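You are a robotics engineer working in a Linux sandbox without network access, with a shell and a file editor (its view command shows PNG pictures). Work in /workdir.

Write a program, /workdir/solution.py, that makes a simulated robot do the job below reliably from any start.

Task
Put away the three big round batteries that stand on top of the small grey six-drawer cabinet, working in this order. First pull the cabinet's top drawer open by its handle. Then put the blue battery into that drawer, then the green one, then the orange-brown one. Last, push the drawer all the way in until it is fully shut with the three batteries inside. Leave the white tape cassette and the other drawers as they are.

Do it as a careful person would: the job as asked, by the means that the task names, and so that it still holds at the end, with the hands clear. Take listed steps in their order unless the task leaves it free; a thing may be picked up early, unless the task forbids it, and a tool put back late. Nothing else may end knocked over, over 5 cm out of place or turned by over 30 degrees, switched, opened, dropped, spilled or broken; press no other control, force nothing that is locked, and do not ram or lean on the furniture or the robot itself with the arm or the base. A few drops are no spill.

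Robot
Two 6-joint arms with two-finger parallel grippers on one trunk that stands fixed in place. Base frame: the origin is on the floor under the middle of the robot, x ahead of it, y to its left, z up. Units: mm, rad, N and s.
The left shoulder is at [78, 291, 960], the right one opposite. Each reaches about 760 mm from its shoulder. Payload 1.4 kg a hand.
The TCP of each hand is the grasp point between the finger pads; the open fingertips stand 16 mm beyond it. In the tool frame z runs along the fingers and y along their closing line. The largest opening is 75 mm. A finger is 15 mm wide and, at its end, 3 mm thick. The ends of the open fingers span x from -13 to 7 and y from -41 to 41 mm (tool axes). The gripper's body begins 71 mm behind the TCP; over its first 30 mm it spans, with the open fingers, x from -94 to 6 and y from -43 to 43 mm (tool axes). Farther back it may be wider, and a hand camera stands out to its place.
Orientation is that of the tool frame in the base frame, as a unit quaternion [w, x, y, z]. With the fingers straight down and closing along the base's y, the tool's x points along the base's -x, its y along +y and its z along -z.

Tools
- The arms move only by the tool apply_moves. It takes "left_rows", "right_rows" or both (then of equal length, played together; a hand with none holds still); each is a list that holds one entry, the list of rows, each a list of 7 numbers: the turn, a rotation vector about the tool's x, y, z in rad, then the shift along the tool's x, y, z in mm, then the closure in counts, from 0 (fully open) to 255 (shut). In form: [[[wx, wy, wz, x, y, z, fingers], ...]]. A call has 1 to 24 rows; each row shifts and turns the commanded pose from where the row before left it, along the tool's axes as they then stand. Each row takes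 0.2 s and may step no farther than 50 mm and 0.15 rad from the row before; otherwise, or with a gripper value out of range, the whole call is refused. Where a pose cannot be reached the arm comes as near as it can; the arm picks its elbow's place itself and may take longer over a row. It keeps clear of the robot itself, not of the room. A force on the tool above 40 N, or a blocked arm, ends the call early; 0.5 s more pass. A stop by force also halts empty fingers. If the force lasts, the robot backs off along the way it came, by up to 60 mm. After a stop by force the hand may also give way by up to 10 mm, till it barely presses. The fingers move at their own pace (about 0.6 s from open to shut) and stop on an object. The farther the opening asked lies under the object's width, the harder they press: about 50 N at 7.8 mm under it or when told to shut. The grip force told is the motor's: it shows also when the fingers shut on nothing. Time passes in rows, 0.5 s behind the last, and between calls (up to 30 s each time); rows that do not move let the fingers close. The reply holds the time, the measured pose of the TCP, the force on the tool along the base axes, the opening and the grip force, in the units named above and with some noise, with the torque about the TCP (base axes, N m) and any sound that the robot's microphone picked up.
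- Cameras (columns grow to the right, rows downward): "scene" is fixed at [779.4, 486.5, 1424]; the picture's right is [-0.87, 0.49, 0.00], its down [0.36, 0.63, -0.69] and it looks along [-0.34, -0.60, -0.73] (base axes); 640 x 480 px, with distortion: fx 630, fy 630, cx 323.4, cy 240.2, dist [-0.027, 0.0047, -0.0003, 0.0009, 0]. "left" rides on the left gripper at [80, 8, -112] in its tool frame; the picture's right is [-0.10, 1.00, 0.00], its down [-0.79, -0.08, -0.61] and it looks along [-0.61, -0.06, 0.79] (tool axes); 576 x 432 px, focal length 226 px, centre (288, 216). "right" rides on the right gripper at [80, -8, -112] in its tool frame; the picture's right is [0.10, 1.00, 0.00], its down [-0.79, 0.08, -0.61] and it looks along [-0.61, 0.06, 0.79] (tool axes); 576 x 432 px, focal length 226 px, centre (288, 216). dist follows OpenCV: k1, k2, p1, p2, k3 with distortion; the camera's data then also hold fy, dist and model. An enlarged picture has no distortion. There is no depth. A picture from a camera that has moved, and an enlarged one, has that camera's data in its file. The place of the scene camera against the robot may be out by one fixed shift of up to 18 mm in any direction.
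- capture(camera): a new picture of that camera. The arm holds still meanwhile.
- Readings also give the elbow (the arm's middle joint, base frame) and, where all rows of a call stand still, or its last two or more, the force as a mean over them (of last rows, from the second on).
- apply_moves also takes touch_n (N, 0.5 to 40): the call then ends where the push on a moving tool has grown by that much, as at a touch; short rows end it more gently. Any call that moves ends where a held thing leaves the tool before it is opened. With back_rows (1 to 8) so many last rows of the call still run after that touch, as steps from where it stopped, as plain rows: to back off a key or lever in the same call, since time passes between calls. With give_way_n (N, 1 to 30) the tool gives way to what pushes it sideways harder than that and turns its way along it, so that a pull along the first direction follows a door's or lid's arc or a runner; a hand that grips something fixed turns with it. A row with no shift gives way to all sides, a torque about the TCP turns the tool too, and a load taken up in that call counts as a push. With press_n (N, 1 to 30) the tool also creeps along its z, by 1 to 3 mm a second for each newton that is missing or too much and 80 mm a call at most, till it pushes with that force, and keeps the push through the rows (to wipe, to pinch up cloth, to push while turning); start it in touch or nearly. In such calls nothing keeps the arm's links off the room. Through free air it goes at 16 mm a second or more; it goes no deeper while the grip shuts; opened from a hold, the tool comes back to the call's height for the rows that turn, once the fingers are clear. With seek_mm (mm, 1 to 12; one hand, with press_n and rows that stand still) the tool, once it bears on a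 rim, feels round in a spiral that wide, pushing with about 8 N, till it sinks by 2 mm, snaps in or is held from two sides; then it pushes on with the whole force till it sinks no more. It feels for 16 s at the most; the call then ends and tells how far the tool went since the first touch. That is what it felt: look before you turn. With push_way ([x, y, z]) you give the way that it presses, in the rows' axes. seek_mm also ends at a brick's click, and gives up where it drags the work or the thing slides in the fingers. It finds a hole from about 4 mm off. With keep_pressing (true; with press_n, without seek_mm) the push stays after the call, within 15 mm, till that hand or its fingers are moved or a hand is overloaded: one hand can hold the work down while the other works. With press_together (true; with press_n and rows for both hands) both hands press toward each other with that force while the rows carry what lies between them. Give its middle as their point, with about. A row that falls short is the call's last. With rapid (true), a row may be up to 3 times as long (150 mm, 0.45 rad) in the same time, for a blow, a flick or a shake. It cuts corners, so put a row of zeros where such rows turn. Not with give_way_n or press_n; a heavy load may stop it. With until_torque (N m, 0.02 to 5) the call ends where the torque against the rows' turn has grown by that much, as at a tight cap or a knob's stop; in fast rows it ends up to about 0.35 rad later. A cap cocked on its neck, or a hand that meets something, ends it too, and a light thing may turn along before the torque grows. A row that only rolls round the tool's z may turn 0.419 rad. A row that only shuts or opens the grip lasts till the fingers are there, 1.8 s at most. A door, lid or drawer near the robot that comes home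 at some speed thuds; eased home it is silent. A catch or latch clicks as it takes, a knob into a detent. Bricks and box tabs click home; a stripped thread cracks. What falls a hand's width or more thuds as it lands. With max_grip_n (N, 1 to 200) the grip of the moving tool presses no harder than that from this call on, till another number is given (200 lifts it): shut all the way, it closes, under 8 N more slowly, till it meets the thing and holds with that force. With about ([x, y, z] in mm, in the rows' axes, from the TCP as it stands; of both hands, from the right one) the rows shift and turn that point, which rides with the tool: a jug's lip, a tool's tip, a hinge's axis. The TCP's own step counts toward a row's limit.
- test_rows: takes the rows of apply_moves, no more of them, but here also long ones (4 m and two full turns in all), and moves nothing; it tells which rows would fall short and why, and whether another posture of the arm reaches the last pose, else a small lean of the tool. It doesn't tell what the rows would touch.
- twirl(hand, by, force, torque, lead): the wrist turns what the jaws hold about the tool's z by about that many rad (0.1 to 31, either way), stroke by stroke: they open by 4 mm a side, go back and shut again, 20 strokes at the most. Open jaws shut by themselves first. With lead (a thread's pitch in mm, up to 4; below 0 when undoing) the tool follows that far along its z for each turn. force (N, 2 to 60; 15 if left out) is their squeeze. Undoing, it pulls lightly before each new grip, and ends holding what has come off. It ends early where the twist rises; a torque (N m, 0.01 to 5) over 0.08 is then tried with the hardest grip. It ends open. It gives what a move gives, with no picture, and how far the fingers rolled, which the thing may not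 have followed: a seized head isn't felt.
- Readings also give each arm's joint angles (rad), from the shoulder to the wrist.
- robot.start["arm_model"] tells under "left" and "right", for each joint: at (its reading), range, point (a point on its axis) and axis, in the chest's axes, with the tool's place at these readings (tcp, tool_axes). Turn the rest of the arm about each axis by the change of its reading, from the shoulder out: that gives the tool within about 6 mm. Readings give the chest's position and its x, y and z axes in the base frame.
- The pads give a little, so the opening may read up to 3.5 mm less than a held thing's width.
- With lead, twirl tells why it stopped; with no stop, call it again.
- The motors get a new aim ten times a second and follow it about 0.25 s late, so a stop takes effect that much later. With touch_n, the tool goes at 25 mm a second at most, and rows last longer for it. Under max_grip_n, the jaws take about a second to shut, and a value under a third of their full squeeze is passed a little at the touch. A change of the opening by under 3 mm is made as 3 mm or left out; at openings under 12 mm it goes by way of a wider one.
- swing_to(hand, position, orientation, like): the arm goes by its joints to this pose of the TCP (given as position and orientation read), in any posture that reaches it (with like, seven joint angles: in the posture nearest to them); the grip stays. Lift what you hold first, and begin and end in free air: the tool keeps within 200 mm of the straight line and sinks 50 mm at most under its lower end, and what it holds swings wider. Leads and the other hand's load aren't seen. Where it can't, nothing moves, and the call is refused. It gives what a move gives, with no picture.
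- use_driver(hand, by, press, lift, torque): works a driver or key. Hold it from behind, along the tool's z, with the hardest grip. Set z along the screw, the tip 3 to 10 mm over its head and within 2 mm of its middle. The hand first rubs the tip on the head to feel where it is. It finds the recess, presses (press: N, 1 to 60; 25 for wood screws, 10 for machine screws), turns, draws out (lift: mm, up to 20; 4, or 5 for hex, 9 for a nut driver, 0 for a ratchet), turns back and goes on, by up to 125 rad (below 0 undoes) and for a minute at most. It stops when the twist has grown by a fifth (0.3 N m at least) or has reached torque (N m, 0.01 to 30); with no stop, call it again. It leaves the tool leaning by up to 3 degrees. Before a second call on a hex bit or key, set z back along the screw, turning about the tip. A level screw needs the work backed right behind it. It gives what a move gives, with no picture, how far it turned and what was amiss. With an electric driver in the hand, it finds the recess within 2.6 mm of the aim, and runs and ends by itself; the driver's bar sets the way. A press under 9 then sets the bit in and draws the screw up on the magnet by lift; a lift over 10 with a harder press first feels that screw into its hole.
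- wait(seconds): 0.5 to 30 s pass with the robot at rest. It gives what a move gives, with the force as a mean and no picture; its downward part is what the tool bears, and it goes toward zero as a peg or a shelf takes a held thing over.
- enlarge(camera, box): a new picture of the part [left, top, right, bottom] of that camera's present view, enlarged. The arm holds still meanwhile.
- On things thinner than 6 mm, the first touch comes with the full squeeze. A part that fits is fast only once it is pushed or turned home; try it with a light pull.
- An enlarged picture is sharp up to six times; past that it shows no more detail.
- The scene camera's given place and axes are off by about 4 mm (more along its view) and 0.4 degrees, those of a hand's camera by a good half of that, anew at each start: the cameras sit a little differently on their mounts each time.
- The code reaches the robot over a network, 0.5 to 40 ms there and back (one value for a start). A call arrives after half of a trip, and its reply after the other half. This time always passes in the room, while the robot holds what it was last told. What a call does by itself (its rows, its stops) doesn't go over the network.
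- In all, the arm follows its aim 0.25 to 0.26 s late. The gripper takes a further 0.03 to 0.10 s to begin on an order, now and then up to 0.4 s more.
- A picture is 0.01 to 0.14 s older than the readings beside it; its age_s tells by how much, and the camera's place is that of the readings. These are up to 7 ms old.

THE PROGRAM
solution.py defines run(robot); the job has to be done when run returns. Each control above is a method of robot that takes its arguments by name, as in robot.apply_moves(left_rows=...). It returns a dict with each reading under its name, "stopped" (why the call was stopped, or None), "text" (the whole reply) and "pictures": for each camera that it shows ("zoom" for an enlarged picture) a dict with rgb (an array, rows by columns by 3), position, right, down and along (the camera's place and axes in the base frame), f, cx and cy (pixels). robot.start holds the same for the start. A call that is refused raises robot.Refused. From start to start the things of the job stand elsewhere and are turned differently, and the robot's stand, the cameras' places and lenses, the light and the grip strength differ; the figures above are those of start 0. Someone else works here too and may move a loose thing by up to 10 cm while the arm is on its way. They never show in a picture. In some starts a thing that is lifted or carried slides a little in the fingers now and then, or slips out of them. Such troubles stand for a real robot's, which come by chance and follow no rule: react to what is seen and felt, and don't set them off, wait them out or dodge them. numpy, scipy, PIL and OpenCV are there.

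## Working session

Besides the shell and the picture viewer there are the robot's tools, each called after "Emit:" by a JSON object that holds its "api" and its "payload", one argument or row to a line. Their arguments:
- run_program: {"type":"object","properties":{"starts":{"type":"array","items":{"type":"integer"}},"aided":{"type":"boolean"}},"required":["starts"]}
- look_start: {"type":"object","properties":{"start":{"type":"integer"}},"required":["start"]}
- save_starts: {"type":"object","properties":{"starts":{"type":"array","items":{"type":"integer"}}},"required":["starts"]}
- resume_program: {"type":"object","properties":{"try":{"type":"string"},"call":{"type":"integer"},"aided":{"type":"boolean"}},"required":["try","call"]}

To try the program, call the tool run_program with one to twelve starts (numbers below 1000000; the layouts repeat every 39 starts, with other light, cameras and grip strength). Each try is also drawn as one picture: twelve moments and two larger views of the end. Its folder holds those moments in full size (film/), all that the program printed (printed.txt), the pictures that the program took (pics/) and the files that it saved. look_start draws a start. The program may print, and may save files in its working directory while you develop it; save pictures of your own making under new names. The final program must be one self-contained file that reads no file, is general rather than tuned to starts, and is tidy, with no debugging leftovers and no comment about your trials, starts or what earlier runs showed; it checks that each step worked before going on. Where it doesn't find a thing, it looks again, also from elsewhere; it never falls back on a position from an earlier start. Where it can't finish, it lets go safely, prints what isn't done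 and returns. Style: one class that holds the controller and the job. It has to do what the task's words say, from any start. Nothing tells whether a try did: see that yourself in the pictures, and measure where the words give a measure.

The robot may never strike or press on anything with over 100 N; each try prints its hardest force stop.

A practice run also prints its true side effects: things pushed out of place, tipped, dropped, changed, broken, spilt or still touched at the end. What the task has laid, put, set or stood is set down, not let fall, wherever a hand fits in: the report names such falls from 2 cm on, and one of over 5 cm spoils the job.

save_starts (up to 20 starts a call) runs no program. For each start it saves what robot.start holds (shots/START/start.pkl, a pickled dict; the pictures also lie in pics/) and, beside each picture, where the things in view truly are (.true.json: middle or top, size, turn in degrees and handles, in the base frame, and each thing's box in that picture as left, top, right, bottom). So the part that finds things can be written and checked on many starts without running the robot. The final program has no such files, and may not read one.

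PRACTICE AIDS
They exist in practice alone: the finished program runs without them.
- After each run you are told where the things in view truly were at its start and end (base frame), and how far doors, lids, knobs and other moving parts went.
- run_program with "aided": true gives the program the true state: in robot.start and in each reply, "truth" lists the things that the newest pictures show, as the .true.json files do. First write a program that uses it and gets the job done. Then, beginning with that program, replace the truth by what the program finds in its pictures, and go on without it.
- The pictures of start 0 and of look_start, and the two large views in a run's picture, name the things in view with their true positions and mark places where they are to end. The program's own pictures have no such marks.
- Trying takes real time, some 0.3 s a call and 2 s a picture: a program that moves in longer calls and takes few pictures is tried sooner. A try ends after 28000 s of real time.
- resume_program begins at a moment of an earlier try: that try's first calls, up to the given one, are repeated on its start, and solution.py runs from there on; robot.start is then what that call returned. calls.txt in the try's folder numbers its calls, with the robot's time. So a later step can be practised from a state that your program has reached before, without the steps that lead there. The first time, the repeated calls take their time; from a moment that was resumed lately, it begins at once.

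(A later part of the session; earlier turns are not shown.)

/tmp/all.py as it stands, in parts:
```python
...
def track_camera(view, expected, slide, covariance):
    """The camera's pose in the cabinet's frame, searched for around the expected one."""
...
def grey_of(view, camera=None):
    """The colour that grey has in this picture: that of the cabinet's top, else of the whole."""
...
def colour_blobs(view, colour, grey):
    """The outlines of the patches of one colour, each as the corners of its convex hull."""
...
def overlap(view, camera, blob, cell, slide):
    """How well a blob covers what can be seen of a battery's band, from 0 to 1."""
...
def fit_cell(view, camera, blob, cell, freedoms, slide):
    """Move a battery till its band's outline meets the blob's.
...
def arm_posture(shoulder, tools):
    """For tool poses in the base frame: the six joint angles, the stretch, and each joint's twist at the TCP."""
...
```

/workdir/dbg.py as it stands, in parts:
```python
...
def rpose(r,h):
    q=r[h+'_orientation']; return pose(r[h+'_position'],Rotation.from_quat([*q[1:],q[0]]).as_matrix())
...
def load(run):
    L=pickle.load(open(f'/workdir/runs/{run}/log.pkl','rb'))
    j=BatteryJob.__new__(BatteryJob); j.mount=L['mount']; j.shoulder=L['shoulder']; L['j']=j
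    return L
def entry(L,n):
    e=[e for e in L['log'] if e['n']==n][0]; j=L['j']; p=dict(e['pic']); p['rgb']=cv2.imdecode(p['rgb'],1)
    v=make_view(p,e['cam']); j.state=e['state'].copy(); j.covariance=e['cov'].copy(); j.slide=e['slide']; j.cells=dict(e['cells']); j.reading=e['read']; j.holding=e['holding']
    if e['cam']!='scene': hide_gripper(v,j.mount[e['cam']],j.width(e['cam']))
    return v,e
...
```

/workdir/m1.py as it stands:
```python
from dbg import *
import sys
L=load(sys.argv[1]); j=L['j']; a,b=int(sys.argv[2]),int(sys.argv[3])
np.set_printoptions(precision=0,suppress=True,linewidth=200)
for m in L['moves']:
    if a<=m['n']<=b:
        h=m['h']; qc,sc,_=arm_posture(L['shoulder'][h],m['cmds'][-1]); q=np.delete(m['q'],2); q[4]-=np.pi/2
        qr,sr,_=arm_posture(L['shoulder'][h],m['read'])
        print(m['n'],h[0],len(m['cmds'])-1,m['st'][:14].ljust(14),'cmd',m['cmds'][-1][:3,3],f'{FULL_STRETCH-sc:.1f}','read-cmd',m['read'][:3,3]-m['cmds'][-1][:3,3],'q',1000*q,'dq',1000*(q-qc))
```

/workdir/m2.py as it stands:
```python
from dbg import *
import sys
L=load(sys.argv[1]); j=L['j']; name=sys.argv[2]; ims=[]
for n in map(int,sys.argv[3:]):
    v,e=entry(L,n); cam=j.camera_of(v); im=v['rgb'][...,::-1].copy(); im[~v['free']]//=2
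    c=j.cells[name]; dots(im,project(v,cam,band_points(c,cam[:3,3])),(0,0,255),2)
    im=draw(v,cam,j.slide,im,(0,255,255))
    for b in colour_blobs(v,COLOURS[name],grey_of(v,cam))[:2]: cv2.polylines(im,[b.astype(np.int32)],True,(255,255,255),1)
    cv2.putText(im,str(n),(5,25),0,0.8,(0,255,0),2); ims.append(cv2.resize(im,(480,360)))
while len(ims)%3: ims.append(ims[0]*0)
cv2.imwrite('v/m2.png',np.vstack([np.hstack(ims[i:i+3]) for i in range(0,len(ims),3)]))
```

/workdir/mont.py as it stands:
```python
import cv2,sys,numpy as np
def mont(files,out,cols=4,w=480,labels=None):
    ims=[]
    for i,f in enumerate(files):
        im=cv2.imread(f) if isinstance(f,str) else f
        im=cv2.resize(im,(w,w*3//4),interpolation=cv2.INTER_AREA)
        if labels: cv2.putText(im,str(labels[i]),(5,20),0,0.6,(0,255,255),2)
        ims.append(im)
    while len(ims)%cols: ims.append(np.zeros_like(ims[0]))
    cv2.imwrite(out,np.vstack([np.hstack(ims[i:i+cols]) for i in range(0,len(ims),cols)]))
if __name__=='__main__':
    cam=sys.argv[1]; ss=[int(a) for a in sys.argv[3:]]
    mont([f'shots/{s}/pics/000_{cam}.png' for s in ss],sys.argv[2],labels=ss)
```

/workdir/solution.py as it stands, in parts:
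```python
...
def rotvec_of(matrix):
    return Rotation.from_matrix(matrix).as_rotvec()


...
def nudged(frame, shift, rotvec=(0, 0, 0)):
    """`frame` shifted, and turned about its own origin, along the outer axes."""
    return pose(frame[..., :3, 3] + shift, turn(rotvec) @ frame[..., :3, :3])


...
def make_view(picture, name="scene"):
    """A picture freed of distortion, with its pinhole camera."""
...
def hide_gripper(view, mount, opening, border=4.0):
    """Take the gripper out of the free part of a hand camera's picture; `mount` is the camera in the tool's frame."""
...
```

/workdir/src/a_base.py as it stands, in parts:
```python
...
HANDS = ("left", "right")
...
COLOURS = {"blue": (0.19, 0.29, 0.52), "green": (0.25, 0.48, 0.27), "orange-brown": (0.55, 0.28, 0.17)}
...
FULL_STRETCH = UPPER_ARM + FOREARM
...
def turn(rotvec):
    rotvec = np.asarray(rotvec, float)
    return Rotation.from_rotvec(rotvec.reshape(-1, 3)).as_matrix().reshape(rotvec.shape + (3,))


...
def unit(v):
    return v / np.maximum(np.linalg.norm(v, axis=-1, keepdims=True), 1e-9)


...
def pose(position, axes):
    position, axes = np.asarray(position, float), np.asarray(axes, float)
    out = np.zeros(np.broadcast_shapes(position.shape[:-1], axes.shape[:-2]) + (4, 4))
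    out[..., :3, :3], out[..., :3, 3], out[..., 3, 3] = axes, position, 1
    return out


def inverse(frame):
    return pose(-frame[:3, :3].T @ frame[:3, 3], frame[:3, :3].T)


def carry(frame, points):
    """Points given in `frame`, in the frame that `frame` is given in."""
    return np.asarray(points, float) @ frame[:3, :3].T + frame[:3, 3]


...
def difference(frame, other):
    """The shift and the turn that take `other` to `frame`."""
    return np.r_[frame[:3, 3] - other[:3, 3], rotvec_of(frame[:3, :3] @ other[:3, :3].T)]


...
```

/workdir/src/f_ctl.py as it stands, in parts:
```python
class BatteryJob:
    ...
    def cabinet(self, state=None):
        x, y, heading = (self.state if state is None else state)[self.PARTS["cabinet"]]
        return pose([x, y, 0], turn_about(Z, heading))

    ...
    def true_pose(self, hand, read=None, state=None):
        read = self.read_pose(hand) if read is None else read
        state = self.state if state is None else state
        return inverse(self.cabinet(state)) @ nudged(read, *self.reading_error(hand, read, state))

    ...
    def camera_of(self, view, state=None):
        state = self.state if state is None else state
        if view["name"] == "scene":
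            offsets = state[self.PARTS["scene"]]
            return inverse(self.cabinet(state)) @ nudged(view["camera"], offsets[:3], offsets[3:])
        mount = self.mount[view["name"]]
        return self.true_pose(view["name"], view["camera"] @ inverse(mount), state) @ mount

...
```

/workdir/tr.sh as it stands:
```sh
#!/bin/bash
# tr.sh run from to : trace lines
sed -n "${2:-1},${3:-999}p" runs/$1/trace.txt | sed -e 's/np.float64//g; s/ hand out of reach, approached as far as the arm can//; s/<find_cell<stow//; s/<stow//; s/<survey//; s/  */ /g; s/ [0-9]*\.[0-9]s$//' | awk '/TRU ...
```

```bash
cd /workdir; sed -i 's/q\[4\]-=np.pi\/2/q[4]-=np.pi\/2; q*=[-1,1,1,1,-1,-1] if h=="left" else 1/' m1.py; python3 m1.py 016_start10 18 25; python3 m1.py 016_start10 82 88;  python3 m1.py 016_start10 100 111
```

```text
18 l 9 move<take_hand cmd [517.  23. 591.] 65.7 read-cmd [-0. -1.  6.] q [-717. 1436. 1276.  -99. -345.  965.] dq [ -3. -18.  15.  -1.  -6.  -2.]
20 l 7 shift<take_han cmd [538.  24. 549.] 35.1 read-cmd [ 4. -2.  7.] q [-684. 1646.  988.  -44. -331.  993.] dq [  0. -13.   6. -11.  -7.  -2.]
21 l 4 settle<take_ha cmd [534.  26. 548.] 37.6 read-cmd [ 4. -2.  4.] q [-686. 1646.  997.  -38. -331.  991.] dq [  1.  -2. -11.   2.  -6.  -1.]
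22 l 4 settle<take_ha cmd [533.  25. 551.] 38.5 read-cmd [2. 0. 0.] q [-688. 1646. 1004.  -38. -331.  991.] dq [  0.   8. -14.   2.  -6.   1.]
23 l 4 settle<take_ha cmd [535.  23. 555.] 38.2 read-cmd [-3.  5. -6.] q [-686. 1646. 1012.  -33. -328.  991.] dq [ 3. 15. -3. -1. -4.  2.]
24 l 4 leave_handle<t cmd [533.  26. 551.] 38.5 read-cmd [-1.  1. -2.] q [-686. 1646. 1016.  -38. -328.  991.] dq [ 1.  7. -2. -2. -2. -1.]
25 l 4 grip<leave_han cmd [533.  26. 551.] 38.5 read-cmd [-2.  3. -3.] q [-686. 1646. 1016.  -33. -328.  993.] dq [ 1.  7. -2.  3. -2.  1.]
82 l 10 move<set_down< cmd [517. -15. 577.] 100.6 read-cmd [-4.  5. -5.] q [-585. 1520. 1517. -904.   53.   16.] dq [ 5. -5.  6. 36.  0.  3.]
83 l 4 settle<set_dow cmd [522. -21. 585.] 99.8 read-cmd [ -6.   8. -10.] q [-588. 1518. 1510. -909.   51.   14.] dq [ 6.  6.  5. 30.  1.  2.]
84 l 4 settle<set_dow cmd [524. -23. 590.] 100.1 read-cmd [ -8.  10. -15.] q [-588. 1517. 1510. -909.   51.   16.] dq [ 7. 14.  3. 34. -0.  3.]
85 l 5 shift<set_down cmd [524. -23. 585.] 97.8 read-cmd [-4.  7. -8.] q [-588. 1520. 1494. -909.   51.   16.] dq [ 7.  1.  2. 35. -0.  3.]
86 l 4 shift<set_down cmd [524. -23. 581.] 95.6 read-cmd [-5.  7. -8.] q [-588. 1534. 1484. -909.   51.   16.] dq [ 7. -0.  7. 36. -0.  3.]
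87 l 4 shift<set_down cmd [524. -23. 577.] 93.5 read-cmd [-4.  7. -6.] q [-590. 1545. 1470. -911.   51.   16.] dq [ 5. -4.  7. 35. -0.  3.]
88 l 4 grip<set_down< cmd [524. -23. 577.] 93.5 read-cmd [-2.  4. -3.] q [-592. 1545. 1464. -922.   49.   16.] dq [ 3. -4.  1. 24. -2.  3.]
100 r 4 move<hover<pic cmd [724. -81. 751.] 40.0 read-cmd [-1. -1.  4.] q [ 293. 1354. 1042. -475. -105.  -12.] dq [ -2. -13.   9.   7.  -3.   4.]
104 r 18 move<pick<stow cmd [742. -69. 686.] 1.8 read-cmd [ 2. -1.  7.] q [ 300. 1758.  412. -218. -105.    0.] dq [-3. -9.  2. -2. -4.  0.]
106 r 8 settle<pick<st cmd [740. -68. 677.] 0.3 read-cmd [ -6.  -4. -16.] q [ 302. 1885.  246. -143. -103.    0.] dq [ -5.  51. -62.  39.  -6.  -0.]
107 r 4 settle<pick<st cmd [747. -65. 700.] 0.3 read-cmd [ -5.  -4. -15.] q [ 304. 1848.  239. -115. -103.    0.] dq [ -4.  51. -69.  48.  -8.   0.]
108 r 4 settle<pick<st cmd [748. -65. 699.] 0.3 read-cmd [ -7.  -5. -20.] q [ 304. 1864.  236. -131. -103.    0.] dq [ -4.  61. -72.  50.  -8.  -0.]
109 r 4 grip<pick<stow cmd [748. -65. 699.] 0.3 read-cmd [ -4.  -3. -13.] q [ 304. 1862.  227. -140. -101.    0.] dq [ -4.  59. -81.  41.  -6.  -0.]
110 r 4 grip<pick<stow cmd [748. -65. 699.] 0.3 read-cmd [ -4.  -3. -11.] q [ 305. 1852.  244. -148. -100.    0.] dq [ -3.  49. -64.  33.  -5.  -0.]
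111 r 17 shift<park<sur cmd [748. -65. 787.] 16.1 read-cmd [ 0. -2. -7.] q [ 304. 1442.  723. -229. -101.    0.] dq [ -4.  20. -19.   3.  -6.  -0.]
```

```bash
cd /workdir; cat > m4.py <<'E'
from dbg import *
for run in sys.argv[1:]:
  L=load(run); j=L['j']; M=L['moves']
  for i,m in enumerate(M):
    if m['st'].startswith('grip<pick') and M[i-1]['st'].startswith(('settle','move')):
        T=open(f'runs/{run}/trace.txt').read().split('\n'); W={int(l.split()[0]):float(l.split(' w ')[1].split()[0]) for l in T if l[:1].isdigit() and ' w ' in l}
        if W[m['n']]>40: continue
        e=[e for e in L['log'] if e['n']<m['n'] and e['st'].startswith('close')][-1]; v,e=entry(L,e['n']); h=e['cam']
        name=min(j.cells,key=lambda n:np.linalg.norm(j.cells[n][:3,3]-j.true_pose(h)[:3,3])); cell=j.cells[name]; cam=j.camera_of(v)
        b=colour_blobs(v,COLOURS[name],grey_of(v))[0]; f=fit_cell(v,cam,b,cell,np.diag([9,9,9,0,0,0])[:3],None)
        t0=j.true_pose(h,v['camera']@inverse(j.mount[h])); t=j.true_pose(h,m['before']); fw=unit(t[:3,2]*[1,1,0]); tip=carry(t,16*Z)-f[:3,3]
        print(run[4:],e['n'],m['n'],name[0],'tilt %.0f'%np.degrees(np.arccos(-t[2,2])),'bite %.1f side %.1f below top %.1f'%(tip@fw,tip@np.cross(Z,fw),23.3-tip[2]),'moved',t[:3,3]-t0[:3,3],'margin %.1f'%(FULL_STRETCH-arm_posture(j.shoulder[h],m['cmds'][-1])[1]),'J3',m['q'][3],'w',W[m['n']],'ov %.2f'%overlap(v,cam,b,f,None))
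E
python3 m4.py 016_start10 016_start11 016_start1 016_start16
```

```text
start10 70 75 b tilt 59 bite 16.1 side 0.2 below top 18.9 moved [ 3.3  1.3 -5.4] margin 5.1 J3 0.503 w 31.4 ov 0.97
start10 105 109 g tilt 65 bite -0.9 side 0.9 below top 18.2 moved [ -4.4   1.4 -14.9] margin 0.3 J3 0.227 w 0.0 ov 0.97
start11 60 62 b tilt 54 bite 12.4 side -0.4 below top 25.5 moved [-0.5  0.7 -8.5] margin 26.2 J3 0.892 w 32.0 ov 0.97
start11 93 95 g tilt 44 bite 11.6 side 0.3 below top 26.0 moved [-0.8 -0.9 -6.3] margin 29.5 J3 0.927 w 30.1 ov 0.99
start11 132 137 o tilt 70 bite -2.4 side 0.1 below top -10.2 moved [ 9.7  4.4 24.4] margin 0.3 J3 0.304 w 22.1 ov 0.97
start11 158 163 o tilt 67 bite -11.2 side -1.2 below top 12.1 moved [-0.3 -1.1  0.1] margin 0.3 J3 0.384 w 23.0 ov 0.97
start11 184 187 o tilt 71 bite 0.7 side -0.1 below top -17.5 moved [13.9  3.6 32.1] margin 0.3 J3 0.29 w 23.0 ov 0.97
start1 57 59 b tilt 66 bite 2.2 side 0.0 below top 10.4 moved [0.4 0.4 1.2] margin 0.3 J3 0.365 w 27.7 ov 0.97
start1 78 80 b tilt 59 bite 14.7 side -0.3 below top 22.6 moved [-1.3  0.7 -9. ] margin 3.8 J3 0.492 w 32.5 ov 0.98
start1 113 115 g tilt 32 bite 9.8 side -0.2 below top 28.1 moved [ 1.5  1.3 -6.4] margin 20.2 J3 0.815 w 31.7 ov 0.98
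start1 143 148 o tilt 44 bite 10.5 side -0.5 below top 27.8 moved [ 1.  -2.3 -5. ] margin 28.2 J3 0.908 w 30.4 ov 0.98
start16 61 65 b tilt 54 bite 13.8 side 0.2 below top 24.6 moved [ 1.9  2.1 -8.5] margin 26.2 J3 0.867 w 30.7 ov 0.98
start16 102 107 g tilt 66 bite 1.2 side -0.3 below top 6.3 moved [ 8.1  1.6 18.7] margin 0.3 J3 0.274 w 30.7 ov 0.96
start16 133 135 g tilt 18 bite 5.2 side -1.3 below top 29.4 moved [ 0.9  1.3 -5.4] margin 57.2 J3 1.197 w 30.6 ov 0.96
start16 167 172 o tilt 68 bite 1.0 side 0.2 below top 2.2 moved [1.9 2.  5.9] margin 0.3 J3 0.267 w 30.4 ov 0.98
start16 194 199 o tilt 66 bite -4.1 side 0.7 below top 17.5 moved [-0.3  1.3 -0.1] margin 0.8 J3 0.283 w 26.1 ov 0.97
start16 222 227 o tilt 68 bite -8.0 side -0.2 below top 8.6 moved [-2.6 -1.3 -2.3] margin 0.3 J3 0.438 w 22.1 ov 0.98
```

```bash
cd /workdir; python3 m1.py 016_start11 126 190 | cut -c1-170 | grep -v park; W=130 ./tr.sh 016_start11 | grep -E "calibrate 1(2[0-9]|5[0-9]) r"
```

```text
127 r 10 settle<pick<st cmd [735. -82. 658.] 0.3 read-cmd [-1. -0. -0.] q [ 325. 1820.  379. -188.   61.   37.] dq [ -0. -34.  71. -36.  -0.   7.]
128 r 4 settle<pick<st cmd [737. -81. 664.] 0.3 read-cmd [ 5.  1. 13.] q [ 325. 1819.  321. -154.   61.   37.] dq [ -1. -23.  13.  -8.  -1.   8.]
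129 r 4 settle<pick<st cmd [732. -82. 651.] 0.4 read-cmd [ 0. -0.  2.] q [ 325. 1843.  351. -182.   63.   37.] dq [ -1. -18.  33. -14.   1.   9.]
130 r 4 settle<pick<st cmd [736. -81. 662.] 0.3 read-cmd [2. 0. 5.] q [ 325. 1831.  323. -159.   59.   31.] dq [ -1. -15.  15. -10.  -2.   5.]
131 r 4 grip<pick<stow cmd [736. -81. 662.] 0.3 read-cmd [-2. -1. -6.] q [ 326. 1845.  332. -164.   63.   31.] dq [ -0.  -1.  24. -15.   2.   5.]
133 r 4 settle<pick<st cmd [738. -80. 668.] 0.3 read-cmd [3. 0. 8.] q [ 326. 1826.  309. -147.   63.   31.] dq [ -1. -11.   1.  -2.   1.   5.]
134 r 4 settle<pick<st cmd [733. -81. 654.] 0.5 read-cmd [ -6.  -3. -15.] q [ 326. 1878.  319. -171.   63.   31.] dq [-1. 24. -6.  2.  3.  4.]
135 r 4 settle<pick<st cmd [741. -78. 677.] 0.3 read-cmd [-2. -1. -5.] q [ 326. 1822.  312. -127.   63.   31.] dq [-1.  1.  4. 10.  3.  4.]
136 r 4 settle<pick<st cmd [739. -79. 667.] 0.3 read-cmd [ 5.  2. 13.] q [ 326. 1831.  295. -155.   63.   31.] dq [ -1. -12. -13.   7.   3.   3.]
137 r 4 grip<pick<stow cmd [739. -79. 667.] 0.3 read-cmd [ 6.  2. 14.] q [ 326. 1827.  304. -166.   63.   30.] dq [ -1. -16.  -4.  -4.   3.   2.]
138 r 4 grip<pick<stow cmd [739. -79. 667.] 0.3 read-cmd [ -5.  -2. -11.] q [ 326. 1861.  307. -164.   63.   30.] dq [-1. 18. -1. -2.  3.  2.]
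141 r 22 move<travel<pa cmd [ 407. -357.  925.] 181.0 read-cmd [-1.  2. -5.] q [-300.  115. 1976.  717. -512. -949.] dq [ 7.  8.  7. -6.  5. 13.]
146 r 18 move<travel<ho cmd [713. -87. 758.] 43.7 read-cmd [ 1. -1.  7.] q [ 328. 1278. 1082. -358.   71.   42.] dq [ -3. -15.  12.  -6.  -6.  -4.]
147 r 4 move<hover<pic cmd [715. -88. 729.] 39.2 read-cmd [-2. -1.  2.] q [ 328. 1367. 1038. -394.   71.   42.] dq [  0. -15.  14.  13.   3.   4.]
151 r 18 move<pick<stow cmd [736. -82. 666.] 1.8 read-cmd [0. 0. 1.] q [ 328. 1801.  377. -164.   70.   37.] dq [  1.  11. -29.  22.   3.   3.]
153 r 8 settle<pick<st cmd [735. -82. 656.] 0.3 read-cmd [2. 1. 7.] q [ 326. 1831.  347. -185.   68.   35.] dq [  1. -29.  39. -20.   3.   2.]
154 r 4 settle<pick<st cmd [733. -83. 650.] 0.3 read-cmd [1. 1. 5.] q [ 326. 1838.  363. -202.   68.   35.] dq [  1. -34.  55. -28.   4.   3.]
155 r 4 settle<pick<st cmd [733. -83. 652.] 0.3 read-cmd [1. 1. 3.] q [ 326. 1841.  361. -208.   68.   35.] dq [  1. -26.  53. -38.   4.   3.]
156 r 4 settle<pick<st cmd [734. -83. 654.] 0.3 read-cmd [0. 1. 1.] q [ 326. 1841.  361. -208.   68.   35.] dq [  1. -21.  53. -46.   5.   4.]
157 r 4 grip<pick<stow cmd [734. -83. 654.] 0.3 read-cmd [1. 1. 4.] q [ 326. 1847.  330. -178.   68.   35.] dq [  1. -15.  22. -16.   5.   4.]
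159 r 4 settle<pick<st cmd [735. -83. 657.] 0.3 read-cmd [-3. -0. -4.] q [ 326. 1820.  401. -215.   68.   35.] dq [  2. -36.  93. -59.   6.   5.]
160 r 4 settle<pick<st cmd [738. -82. 665.] 0.3 read-cmd [-5. -1. -9.] q [ 325. 1840.  337. -152.   64.   33.] dq [ 1. -1. 29. -8.  2.  3.]
161 r 4 settle<pick<st cmd [740. -82. 670.] 0.3 read-cmd [-4.  1. -7.] q [ 326. 1847.  305. -145.   64.   31.] dq [ 2. 12. -3.  6. -1.  1.]
162 r 4 settle<pick<st cmd [740. -82. 668.] 0.3 read-cmd [ -5.   0. -10.] q [ 325. 1834.  344. -168.   64.   31.] dq [ 2. -7. 36. -8. -0.  0.]
163 r 4 grip<pick<stow cmd [740. -82. 668.] 0.3 read-cmd [-3.  1. -3.] q [ 326. 1810.  384. -204.   64.   31.] dq [  3. -31.  76. -44.  -0.   0.]
164 r 4 grip<pick<stow cmd [740. -82. 668.] 0.3 read-cmd [-3.  1. -5.] q [ 325. 1820.  365. -188.   64.   31.] dq [  2. -21.  57. -28.  -0.   0.]
167 r 23 move<travel<pa cmd [ 407. -357.  925.] 181.0 read-cmd [-2.  1. -5.] q [-305.  112. 1981.  714. -515. -958.] dq [ 2.  5. 12. -9.  2.  4.]
172 r 18 move<travel<ho cmd [712. -87. 758.] 45.3 read-cmd [-0. -1.  6.] q [ 328. 1269. 1105. -372.   71.   42.] dq [ -4. -19.  21. -10.  -7.  -4.]
173 r 4 move<hover<pic cmd [714. -88. 728.] 40.6 read-cmd [-0.  0.  3.] q [ 328. 1365. 1044. -407.   71.   42.] dq [ -0. -12.   5.  11.   0.   5.]
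177 r 18 move<pick<stow cmd [736. -82. 666.] 1.7 read-cmd [-1.  3.  2.] q [ 316. 1785.  407. -182.   -5.    7.] dq [ 6. -8.  6.  2.  7.  6.]
179 r 8 settle<pick<st cmd [738. -88. 661.] 0.3 read-cmd [2. 4. 8.] q [ 305. 1838.  309. -155.  -14.    2.] dq [  7. -12.   1.   0.   9.   7.]
180 r 4 settle<pick<st cmd [736. -88. 654.] 0.6 read-cmd [-3.  3. -2.] q [ 305. 1827.  387. -202.  -14.    2.] dq [  7. -21.  52. -26.  11.   8.]
181 r 4 settle<pick<st cmd [740. -87. 665.] 0.3 read-cmd [-3.  3. -4.] q [ 304. 1843.  316. -150.  -18.   -3.] dq [ 6.  1.  8. -1.  8.  5.]
182 r 4 settle<pick<st cmd [740. -87. 666.] 0.3 read-cmd [-6.  2. -9.] q [ 304. 1831.  358. -176.  -18.   -3.] dq [  6. -11.  50. -22.   7.   4.]
183 r 4 grip<pick<stow cmd [740. -87. 666.] 0.3 read-cmd [ -6.   2. -11.] q [ 304. 1845.  328. -155.  -18.   -3.] dq [ 6.  3. 20. -1.  7.  4.]
185 r 4 settle<pick<st cmd [743. -87. 672.] 0.3 read-cmd [-4.  3. -5.] q [ 304. 1822.  349. -178.  -18.   -3.] dq [  7. -11.  41. -25.   8.   3.]
186 r 4 settle<pick<st cmd [741. -88. 667.] 0.3 read-cmd [ 8.  6. 21.] q [ 304. 1819.  307. -175.  -18.   -3.] dq [  7. -24.  -1. -15.   8.   2.]
187 r 4 grip<pick<stow cmd [741. -88. 667.] 0.3 read-cmd [10.  6. 26.] q [ 302. 1824.  290. -180.  -25.   -3.] dq [  5. -19. -18. -20.   1.   2.]
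188 r 4 grip<pick<stow cmd [741. -88. 667.] 0.3 read-cmd [ 5.  5. 13.] q [ 302. 1836.  293. -169.  -25.   -2.] dq [  5.  -7. -15.  -9.   1.   3.]
 > calibrate 122 right 30 [ 0. 4.7 -3. ] [ 0.7 0.2 -0.2]
```

```bash
cd /workdir; cat > x1.py <<'E'
import pickle,time
def run(robot):
    L=pickle.load(open('/workdir/runs/016_start11/log.pkl','rb')); m=[m for m in L['moves'] if m['n']==151][0]; sh=L['shoulder']['right']
    B=m['cmds'][-1]; out=[]; cmd=[B]
    def go(path):
        for f in range(0,len(path),24):
            rows=[]
            for p in path[f:f+24]:
                s=inverse(cmd[0])@p; rows.append([*rotvec_of(s[:3,:3]).tolist(),*s[:3,3].tolist(),0]); cmd[0]=p
            r=robot.apply_moves(right_rows=[rows])
        if [k for k in r if 'reach' in k]: print('short')
    def film(tag):
        for k in range(7):
            w=robot.wait(seconds=0.5); r=robot.capture(camera='right'); out.append((tag,r['pictures']['right'],w['right_joint angles']))
    def stretched(p,margin):
        for _ in range(8):
            e=FULL_STRETCH-margin-arm_posture(sh,p)[1]; w=p[:3,3]-sh; p=nudged(p,e*unit(w*[1,1,0]))
        return p
    last=1.8
    for mg in (3,2,1.4,1.0,0.6,0.3):
        go([stretched(B,x*x) for x in np.linspace(last**.5,mg**.5,6)[1:]]); last=mg; film(mg)
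    pickle.dump(out,open('out.pkl','wb'))
E
cat src/[a-e]_*.py x1.py > solution.py
cat > m3.py <<'E'
from dbg import *
run,n,name=sys.argv[1],int(sys.argv[2]),sys.argv[3]
L=load(run); j=L['j']; v,e=entry(L,n); h=e['cam']
out=pickle.load(open(sorted(glob.glob('runs/*/out.pkl'))[-1],'rb'))
cell=j.cells[name]; rows={}
for t,p,q in out:
    v=make_view(p,h); hide_gripper(v,j.mount[h],75); cam=j.camera_of(v)
    b=colour_blobs(v,COLOURS[name],grey_of(v))[0]
    f=fit_cell(v,cam,b,cell,np.diag([15,15,25,0,0,0])[:3],None)
    r=(v['camera']@inverse(j.mount[h])); T=j.true_pose(h,r); tip=carry(T,16*Z)-f[:3,3]
    rows.setdefault(t,[]).append((r[2,3],23.3-tip[2],tip@unit(T[:3,2]*[1,1,0]),q[3]*1000))
np.set_printoptions(precision=0)
for t,r in rows.items(): r=np.array(r); print(t,'read z',r[:,0],'below top',r[:,1],'bite',r[:,2],'J3',r[:,3])
E
```

```text
(no output)
```

Emit:
{"api": "resume_program", "payload": {
  "try": "016_start11",
  "call": 151
}}

```text
start 11: the program ran to its end; ended at 250 s after 90 calls; force stops 0; side effects: none; picture: runs/017_start11/film.png
truly, at the start (base frame, mm): top manuals cabinet drawer middle [648.0, -70.0, 537.0], slid to 0.0 (shut 0.0, open 315.0); d cell middle [666.0, -43.0, 650.0], turned -78.0 degrees; d cell middle [637.0, 41.0, 650.0], turned -146.0 degrees; d cell middle [751.0, -75.0, 650.0], turned -161.0 degrees; dehumidifier power button middle [562.0, -515.0, 920.0], slid to -0.0 (shut 0.0, open 4.0)
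truly, at the end (base frame, mm): top manuals cabinet drawer middle [428.0, -70.0, 537.0], slid to 220.0 (shut 0.0, open 315.0); d cell middle [480.0, -24.0, 545.0], turned -68.0 degrees; top manuals cabinet drawer inside top [501.0, -70.0, 516.0], turned -90.0 degrees; d cell middle [407.0, -85.0, 545.0], turned 158.0 degrees; d cell middle [751.0, -75.0, 650.0], turned -161.0 degrees; new label tape cassette middle [876.0, -70.0, 630.0], turned 90.0 degrees; second manuals cabinet drawer middle [648.0, -70.0, 441.0], slid to 0.0 (shut 0.0, open 315.0); dehumidifier cord middle [831.0, -350.0, 684.0]; dehumidifier plug middle [906.0, -280.0, 800.0], turned -90.0 degrees; third manuals cabinet drawer middle [648.0, -70.0, 345.0], slid to 0.0 (shut 0.0, open 315.0); furnace burner door middle [248.0, 543.0, 1160.0], turned to 0.0 degrees (shut 0.0, open 100.0); fourth manuals cabinet drawer middle [648.0, -70.0, 249.0], slid to 0.0 (shut 0.0, open 315.0)
truly, parts that move: top manuals cabinet drawer slides from 0 (shut) to 315 (open) mm: 0 at the start, 0 to 220 on the way, 220 at the end; dehumidifier power button slides from 0 (shut) to 4 (open) mm: -0 at the start, -0 to -0 on the way, -0 at the end; furnace burner door turns from 0 (shut) to 100 (open) degrees: 0 at the start, 0 to 0 on the way, 0 at the end; second manuals cabinet drawer slides from 0 (shut) to 315 (open) mm: 0 at the start, 0 to 0 on the way, 0 at the end; third manuals cabinet drawer slides from 0 (shut) to 315 (open) mm: 0 at the start, 0 to 0 on the way, 0 at the end; fourth manuals cabinet drawer slides from 0 (shut) to 315 (open) mm: 0 at the start, 0 to 0 on the way, 0 at the end; fifth manuals cabinet drawer slides from 0 (shut) to 315 (open) mm: 0 at the start, 0 to 0 on the way, 0 at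 the end
```

```bash
cd /workdir; python3 m3.py 016_start11 152 orange-brown
```

```text
3 read z [666. 666. 666. 666. 666. 666. 666.] below top [6. 6. 6. 5. 5. 5. 5.] bite [-12. -12. -12. -11. -12. -12. -12.] J3 [476. 476. 475. 475. 475. 475. 475.]
2 read z [666. 666. 665. 665. 665. 665. 665.] below top [7. 7. 7. 7. 7. 7. 7.] bite [-12. -12. -11. -11. -11. -11. -11.] J3 [417. 417. 417. 419. 419. 419. 419.]
1.4 read z [665. 665. 665. 665. 664. 664. 664.] below top [7. 7. 7. 7. 7. 7. 7.] bite [-12. -12. -12. -12. -12. -12. -12.] J3 [401. 401. 401. 401. 401. 403. 403.]
1.0 read z [656. 656. 656. 656. 656. 656. 656.] below top [16. 15. 15. 15. 15. 15. 15.] bite [-19. -18. -19. -18. -18. -18. -18.] J3 [360. 360. 360. 361. 361. 361. 361.]
0.6 read z [656. 656. 656. 656. 656. 657. 657.] below top [15. 15. 15. 15. 15. 14. 14.] bite [-18. -19. -19. -19. -18. -18. -17.] J3 [361. 361. 361. 361. 361. 361. 361.]
0.3 read z [657. 657. 657. 657. 657. 657. 657.] below top [14. 14. 14. 14. 14. 14. 14.] bite [-17. -18. -18. -18. -17. -17. -17.] J3 [361. 361. 361. 361. 361. 361. 361.]
```

```bash
cd /workdir; python3 m2.py 016_start11 orange-brown 150 152 158; python3 - <<'E'
from dbg import *
L=load('016_start11'); j=L['j']
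for n in (148,150,152,158):
    v,e=entry(L,n); r=v['camera']@inverse(j.mount['right']); T=j.true_pose('right',r); s=j.state[j.PARTS['right']]
    print(n,'read',r[:3,3],'true(base est)',carry(j.cabinet(),T[:3,3]),'cell',carry(j.cabinet(),j.cells['orange-brown'][:3,3]),'q',1000*s[:6],s[6:9],np.degrees(s[9:]))
print(j.state[:3],L['C'][:3,3],j.mount['right'][:3,3],j.state[3:6])
E
```

```text
148 read [712.4 -88.5 730.9] true(base est) [714.8 -77.7 746.7] cell [755.8 -67.  656.6] q [  6.3  -4.2  -5.8 -37.7  -4.4   0.8] [-1.8  4.2 -3.7] [ 0.5  0.2 -0.6]
150 read [712.5 -88.5 730.9] true(base est) [714.2 -78.3 745.5] cell [756.  -65.7 657.9] q [  6.3  -3.8  -5.2 -38.6  -4.6   0.7] [-0.6  3.8 -3.9] [ 0.5  0.2 -0.3]
152 read [735.6 -81.1 666.5] true(base est) [741.3 -69.5 678.9] cell [756.  -65.7 657.9] q [  6.3  -3.8  -5.2 -38.6  -4.6   0.7] [-0.2  4.   0.8] [ 0.5  0.2 -0.3]
158 read [735.  -81.2 658.1] true(base est) [737.4 -70.6 679.5] cell [756.  -65.7 657.9] q [  6.3  -3.8  -5.2 -38.6  -4.6   0.7] [-6.9  3.9 -6. ] [ 0.5  0.2 -0.3]
[534.8 -64.5   0. ] [530. -70.   0.] [  79.5   -8.2 -111.9] [12.8  0.2 -5.1]
```

View /workdir/v/m2.png

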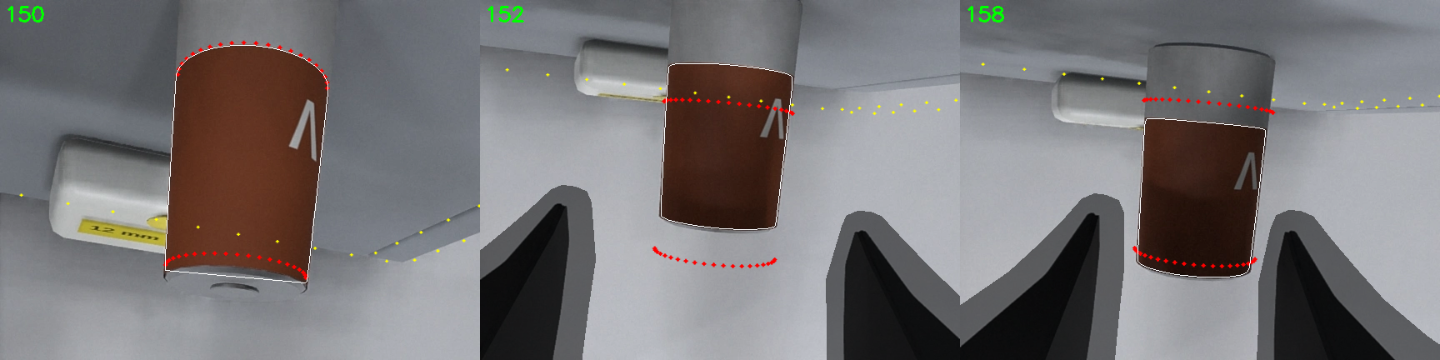

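```bash
cd /workdir; cat > m5.py <<'E'
from dbg import *
import os
def meas(run):
    f=f'runs/{run}/meas.pkl'
    if os.path.exists(f): return pickle.load(open(f,'rb'))
    L=load(run); j=L['j']; out=[]
    for i,e in enumerate(L['log']):
        if e['cam']=='scene' or not e['st'].startswith('look') or e['n']<6: continue
        v,e=entry(L,e['n']); h=e['cam']; ex=j.camera_of(v); cov=np.diag(np.array([8,8,8,.02,.02,.02])**2.)
        cam,sup,share,info=track_camera(v,ex,e['truth'].get('slide',0),cov)
        if sup>40 and share>0.5: out.append(dict(h=h,n=e['n'],read=v['camera']@inverse(j.mount[h]),cam=cam,info=info-np.linalg.inv(cov),sup=sup,st=e['st']))
    r=dict(m=out,C=L['C'],mount=L['mount'],sh=L['shoulder']); pickle.dump(r,open(f,'wb')); return r
def fit(R,h,model,verbose=False):
    ms=[m for m in R['m'] if m['h']==h]; sh=R['sh'][h]; C=R['C']; mount=R['mount'][h]
    sig=np.r_[[.03]*6, [3,3,4,.004,.004,.004], [8]*3,[.05]*3, [10]*3,[.02]*3, [.01]*2].copy()
    on=np.r_[['q' in model]*6,[1]*6,['t' in model]*6,['b' in model]*6,['g' in model]*2]
    reads=np.array([m['read'] for m in ms]); A,S,J=arm_posture(sh,reads)
    W=[np.linalg.cholesky(np.linalg.inv(np.linalg.inv(m['info']+np.diag([1e-3]*3+[1.]*3))+np.diag(np.array([1,1,1,.002,.002,.002])**2))).T for m in ms]
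    def pred(x):
        p=x*sig*on; dq=np.tile(p[:6],(len(ms),1)); dq[:,1]+=p[24]*(np.sin(A[:,1])+.6*np.sin(A[:,1]+A[:,2]-.24)); dq[:,2]+=p[25]*np.sin(A[:,1]+A[:,2]-.24)
        T=reads.copy()
        for k in range(4):
            tw=(arm_posture(sh,T)[2]@dq[...,None])[...,0]/4 if k==0 else tw
            T=nudged(T,tw[:,:3],tw[:,3:])
        T=T@pose(p[12:15],turn(p[15:18]))
        B=pose(sh+p[18:21],turn(p[21:24]))@pose(-sh,np.eye(3))
        return inverse(C)@B@T@mount@pose(p[6:9],turn(p[9:12]))
    def res(x): return np.r_[np.concatenate([w@difference(m['cam'],c) for w,m,c in zip(W,ms,pred(x))]),x]
    s=least_squares(res,np.zeros(len(sig)),loss='soft_l1',max_nfev=15); p=s.x*sig*on
    return 2*s.cost,len(ms),p
if __name__=='__main__':
  for run in sys.argv[1:]:
    R=meas(run)
    for h in HANDS:
        o=[]
        for model in ('q','qg','t','qt','qb','tb','qtb'):
            c,n,p=fit(R,h,model); o.append(f'{model}:{c:.0f}')
            if model=='qt': P=p
        print(run[4:],h[0],n,*o,'| q',(P[:6]*1000).round().astype(int),'cam',P[6:9],'t',P[12:15],np.degrees(P[15:18]))
E
python3 m5.py 016_start11 016_start10 016_start16 016_start1 016_start15
```

```text
start11 l 12 q:52 qg:42 t:113 qt:48 qb:35 tb:76 qtb:29 | q [ 24  20  14 -24  49   2] cam [ 0.2  0.8 -0.9] t [-2.5  0.9 -9.4] [-0.5 -0.   0. ]
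start11 r 14 q:50 qg:48 t:242 qt:38 qb:22 tb:215 qtb:19 | q [ -8  -7  11 -57  -8   1] cam [ 0.9  0.4 -1.1] t [ 1.   8.7 -6.7] [ 0.6  0.4 -0.5]
start10 l 13 q:71 qg:59 t:320 qt:64 qb:21 tb:258 qtb:17 | q [ -4   6 -21  63 -34   9] cam [ 0.3 -0.1  1.1] t [-2.2  2.4  4.7] [-0.7  0.2 -1.4]
start10 r 8 q:17 qg:15 t:73 qt:12 qb:13 tb:17 qtb:11 | q [ -3  19 -21  39   2 -10] cam [-0.1  0.3  0.5] t [-3.2 -0.7  0.4] [ 0.5  0.1 -1.5]
start16 l 11 q:10 qg:10 t:48 qt:5 qb:7 tb:11 qtb:5 | q [ 15  20   4  24 -13  -1] cam [0.3 0.6 0.2] t [-4.6  1.8 -2.1] [ 0.5  0.3 -0.3]
start16 r 17 q:164 qg:161 t:393 qt:156 qb:41 tb:283 qtb:39 | q [ -6  -9  -1  46 -23 -16] cam [-0.7  0.3  1.2] t [-6.1 -5.4  2.5] [ 0.4 -0.6  0.2]
start1 l 12 q:86 qg:78 t:96 qt:79 qb:61 tb:74 qtb:59 | q [ 19  15 -12  -3  12   9] cam [-0.7  0.5 -0.4] t [-1.2 -6.3 -4. ] [-0.2  0.1  2.6]
start1 r 16 q:58 qg:57 t:269 qt:55 qb:34 tb:182 qtb:32 | q [-17   9 -20  38 -35   0] cam [-0.1  0.1  0.4] t [-1.4 -0.4  1.1] [ 0.4 -0.1  1.9]
start15 l 18 q:96 qg:82 t:119 qt:91 qb:69 tb:79 qtb:66 | q [ -5  -8  13 -11  -8   8] cam [-0.   0.3 -0.5] t [-0.3 -0.1 -2.7] [ 0.3 -0.6  1.6]
start15 r 9 q:17 qg:17 t:17 qt:16 qb:17 tb:16 qtb:15 | q [ -2  -2   5  11   0 -15] cam [-0.4  0.2 -0.5] t [-0.4 -3.2 -2.8] [ 0.2 -0.2 -2.3]
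```

```bash
cd /workdir; sed -i "s/\['b' in model\]\*6/['b' in model or 's' in model]*3,['b' in model or 'r' in model]*3/; s/\[10\]\*3,\[.02\]\*3/[15]*3,[.02]*3/" m5.py; cat > m6.py <<'E'
from m5 import *
for run in sys.argv[1:]:
    R=meas(run)
    for h in HANDS:
        o=[]
        for model in ('qs','qr','qb','qsg','qst'):
            c,n,p=fit(R,h,model); o.append(f'{model}:{c:.0f}')
            if model=='qs': P=p
        m=[m for m in R['m'] if m['h']==h]
        st=pickle.load(open(f'shots/{int(run.split("start")[1])%39}/start.pkl','rb')); T0=rpose(st,h); d=(arm_posture(R['sh'][h],T0)[2]@P[:6])
        print(run[4:],h[0],n,*o,'| q',(P[:6]*1000).round().astype(int),'s',P[18:21],'Jdq at start',d[:3],np.degrees(d[3:]))
E
python3 m6.py 016_start11 016_start10 016_start16 016_start1 016_start15
```

```text
start11 l 12 qs:47 qr:36 qb:35 qsg:38 qst:49 | q [ 34  22   5 -18  48  10] s [ 0.1 -7.3  4.3] Jdq at start [ 4.5  2.5 -8. ] [-2.3  1.6  1.4]
start11 r 14 qs:26 qr:42 qb:21 qsg:24 qst:20 | q [-12   3  -1 -56  -6  -8] s [-12.5   4.7   3.2] Jdq at start [13.9  1.6 -3. ] [ 1.3 -2.9 -0.2]
start10 l 13 qs:24 qr:44 qb:21 qsg:23 qst:18 | q [ -3   6   2  38 -37 -12] s [11.2 -4.8  0.9] Jdq at start [-5.5  9.2 -1.8] [3.2 1.1 0.6]
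start10 r 8 qs:12 qr:16 qb:12 qsg:11 qst:11 | q [ -6  19  -2  17   7 -38] s [2.1 5.4 6.3] Jdq at start [-3.4 -6.8 -5.6] [-1.2  1.6  1.8]
start16 l 11 qs:7 qr:10 qb:6 qsg:6 qst:5 | q [  0  20  12  19 -14 -17] s [5.7 3.7 7.5] Jdq at start [-5.4  6.7 -9.7] [2.5 1.8 1. ]
start16 r 17 qs:102 qr:67 qb:41 qsg:99 qst:95 | q [-11  -3  13  28 -23 -16] s [12.7 -1.9  2.9] Jdq at start [-10.6  -2.   -0.4] [0.9 2.4 0.3]
start1 l 12 qs:76 qr:62 qb:60 qsg:69 qst:73 | q [ 23  10 -25  15  10  58] s [-5.  -9.3 -1.4] Jdq at start [6.6 5.4 2.9] [-0.5  0.3 -2. ]
start1 r 16 qs:44 qr:39 qb:34 qsg:44 qst:39 | q [-15   8 -11  30 -34  33] s [ 5.2 -1.4  2. ] Jdq at start [-4.4  1.3  1.8] [ 1.4  2.1 -2.8]
start15 l 18 qs:89 qr:72 qb:69 qsg:79 qst:83 | q [ -3  -9  15 -11  -5  38] s [ 2.2 -1.  -2.5] Jdq at start [-1.   0.9 -1. ] [ 0.4 -0.1 -2.4]
start15 r 9 qs:17 qr:17 qb:17 qsg:17 qst:15 | q [  3   0   3   4   1 -48] s [-0.2 -4.2  2.4] Jdq at start [-2.  -2.8 -0.7] [-0.3  0.2  3. ]
```

```bash
cd /workdir
cat > x1.py <<'E'
import pickle,time
def run(robot):
    L=pickle.load(open('/workdir/runs/016_start11/log.pkl','rb')); m=[m for m in L['moves'] if m['n']==151][0]; sh=L['shoulder']['right']
    B=m['cmds'][-1]; out=[]; cmd=[B]
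    e=[e for e in L['log'] if e['n']==152][0]
    def rows_of(path):
        rows=[]; c=cmd[0]
        for p in path:
            s=inverse(c)@p; rows.append([*rotvec_of(s[:3,:3]).tolist(),*s[:3,3].tolist(),0]); c=p
        return rows
    def go(path):
        r=robot.apply_moves(right_rows=[rows_of(path)]); cmd[0]=path[-1]
        sh_=[r[k] for k in r if 'reach' in k]
        if sh_:
            print('short',sh_); w,x,y,z=r['right_orientation']; cmd[0]=pose(r['right_position'],Rotation.from_quat([x,y,z,w]).as_matrix())
    def film(tag):
        for k in range(4):
            w=robot.wait(seconds=0.7); r=robot.enlarge(camera='right',box=[170,50,410,230]); out.append((tag,r['pictures']['zoom'],w['right_joint angles']))
    def stretched(p,margin):
        for _ in range(8):
            e=FULL_STRETCH-margin-arm_posture(sh,p)[1]; w=p[:3,3]-sh; p=nudged(p,e*unit(w*[1,1,0]))
        return p
    t=robot.test_rows(right_rows=[rows_of([stretched(B,x) for x in (1,0,-1,-2,-3,-4,-6,-8,-12,-16,-20)])]); print(t['text'][:900])
    last=1.8; film(last)
    for mg in (0.5,-1,-3,-6,-10):
        go([stretched(B,x) for x in np.linspace(last,mg,9)[1:]]); last=mg; film(mg)
    pickle.dump(out,open('out.pkl','wb'))
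E
cat src/[a-e]_*.py x1.py > solution.py
```

```text
(no output)
```

Emit:
{"api": "resume_program", "payload": {
  "try": "016_start11",
  "call": 151
}}

```text
start 11: the program ran to its end; ended at 237 s after 54 calls; force stops 0; side effects: none; picture: runs/018_start11/film.png
truly, at the start (base frame, mm): top manuals cabinet drawer middle [648.0, -70.0, 537.0], slid to 0.0 (shut 0.0, open 315.0); d cell middle [666.0, -43.0, 650.0], turned -78.0 degrees; d cell middle [637.0, 41.0, 650.0], turned -146.0 degrees; d cell middle [751.0, -75.0, 650.0], turned -161.0 degrees; dehumidifier power button middle [562.0, -515.0, 920.0], slid to -0.0 (shut 0.0, open 4.0)
truly, at the end (base frame, mm): top manuals cabinet drawer middle [428.0, -70.0, 537.0], slid to 220.0 (shut 0.0, open 315.0); d cell middle [480.0, -24.0, 545.0], turned -68.0 degrees; top manuals cabinet drawer inside top [501.0, -70.0, 516.0], turned -90.0 degrees; d cell middle [407.0, -85.0, 545.0], turned 158.0 degrees; d cell middle [751.0, -75.0, 650.0], turned -161.0 degrees; new label tape cassette middle [876.0, -70.0, 630.0], turned 90.0 degrees; second manuals cabinet drawer middle [648.0, -70.0, 441.0], slid to 0.0 (shut 0.0, open 315.0); dehumidifier plug middle [906.0, -280.0, 800.0], turned -90.0 degrees; dehumidifier cord middle [831.0, -350.0, 684.0]; third manuals cabinet drawer middle [648.0, -70.0, 345.0], slid to 0.0 (shut 0.0, open 315.0); furnace burner door middle [248.0, 543.0, 1160.0], turned to 0.0 degrees (shut 0.0, open 100.0)
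truly, parts that move: top manuals cabinet drawer slides from 0 (shut) to 315 (open) mm: 0 at the start, 0 to 220 on the way, 220 at the end; dehumidifier power button slides from 0 (shut) to 4 (open) mm: -0 at the start, -0 to -0 on the way, -0 at the end; second manuals cabinet drawer slides from 0 (shut) to 315 (open) mm: 0 at the start, 0 to 0 on the way, 0 at the end; third manuals cabinet drawer slides from 0 (shut) to 315 (open) mm: 0 at the start, 0 to 0 on the way, 0 at the end; furnace burner door turns from 0 (shut) to 100 (open) degrees: 0 at the start, 0 to 0 on the way, 0 at the end; fourth manuals cabinet drawer slides from 0 (shut) to 315 (open) mm: 0 at the start, 0 to 0 on the way, 0 at the end
right hand would fall short: row 6, 8, 9, 10, 11 (row 6: the arm is stretched; short by 3.0 mm and 0.0 rad; no clear posture reaches the last pose from here)
short ['row 8 (row 8: the arm is stretched; short by 3.0 mm and 0.0 rad)']
```

```bash
cd /workdir; python3 m3.py 016_start11 152 orange-brown
```

```text
1.8 read z [663. 663. 663. 663.] below top [8. 9. 9. 9.] bite [-11. -11. -11. -11.] J3 [386. 386. 386. 386.]
0.5 read z [660. 660. 660. 660.] below top [11. 11. 11. 11.] bite [-13. -13. -13. -13.] J3 [347. 347. 347. 347.]
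-1 read z [680. 680. 680. 680.] below top [-3. -5. -5. -5.] bite [11. 12. 12. 12.] J3 [290. 290. 288. 288.]
-3 read z [680. 680. 680. 680.] below top [-5. -5. -5. -5.] bite [12. 12. 12. 12.] J3 [288. 286. 286. 286.]
-6 read z [679. 679. 679. 679.] below top [-3. -3. -3. -3.] bite [14. 14. 14. 14.] J3 [283. 281. 281. 281.]
-10 read z [678. 682. 682. 682.] below top [11. -4. -4. -4.] bite [11. 20. 20. 20.] J3 [272. 265. 264. 264.]
```

```bash
cd /workdir; python3 - <<'E'
from dbg import *
out=pickle.load(open('runs/018_start11/out.pkl','rb'))
mont([out[i][1]['rgb'][...,::-1].copy() for i in (3,7,11,15,19,23)],'v/a.png',cols=3,w=400,labels=[out[i][0] for i in (3,7,11,15,19,23)])
for i in (3,7,11,15,19,23): print(out[i][2],np.round(out[i][1]['position'],1),np.round(out[i][1]['along'],3))
E
```

```text
[0.328, 1.801, 0.0, 0.386, -0.164, 1.641, 0.037] [ 604.7 -123.1  640. ] [0.9 0.3 0.2]
[0.328, 1.822, 0.0, 0.347, -0.143, 1.641, 0.037] [ 603.8 -123.1  638.1] [0.9 0.3 0.2]
[0.328, 1.827, 0.0, 0.288, -0.127, 1.641, 0.037] [ 614.4 -119.7  652.7] [0.9 0.3 0.2]
[0.328, 1.829, 0.0, 0.286, -0.127, 1.641, 0.037] [ 614.5 -119.7  652.7] [0.9 0.3 0.2]
[0.326, 1.831, 0.0, 0.281, -0.119, 1.641, 0.037] [ 613.6 -120.3  652.2] [0.9 0.3 0.2]
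[0.326, 1.836, 0.0, 0.264, -0.11, 1.641, 0.037] [ 614.7 -120.1  654.4] [0.9 0.3 0.2]
```

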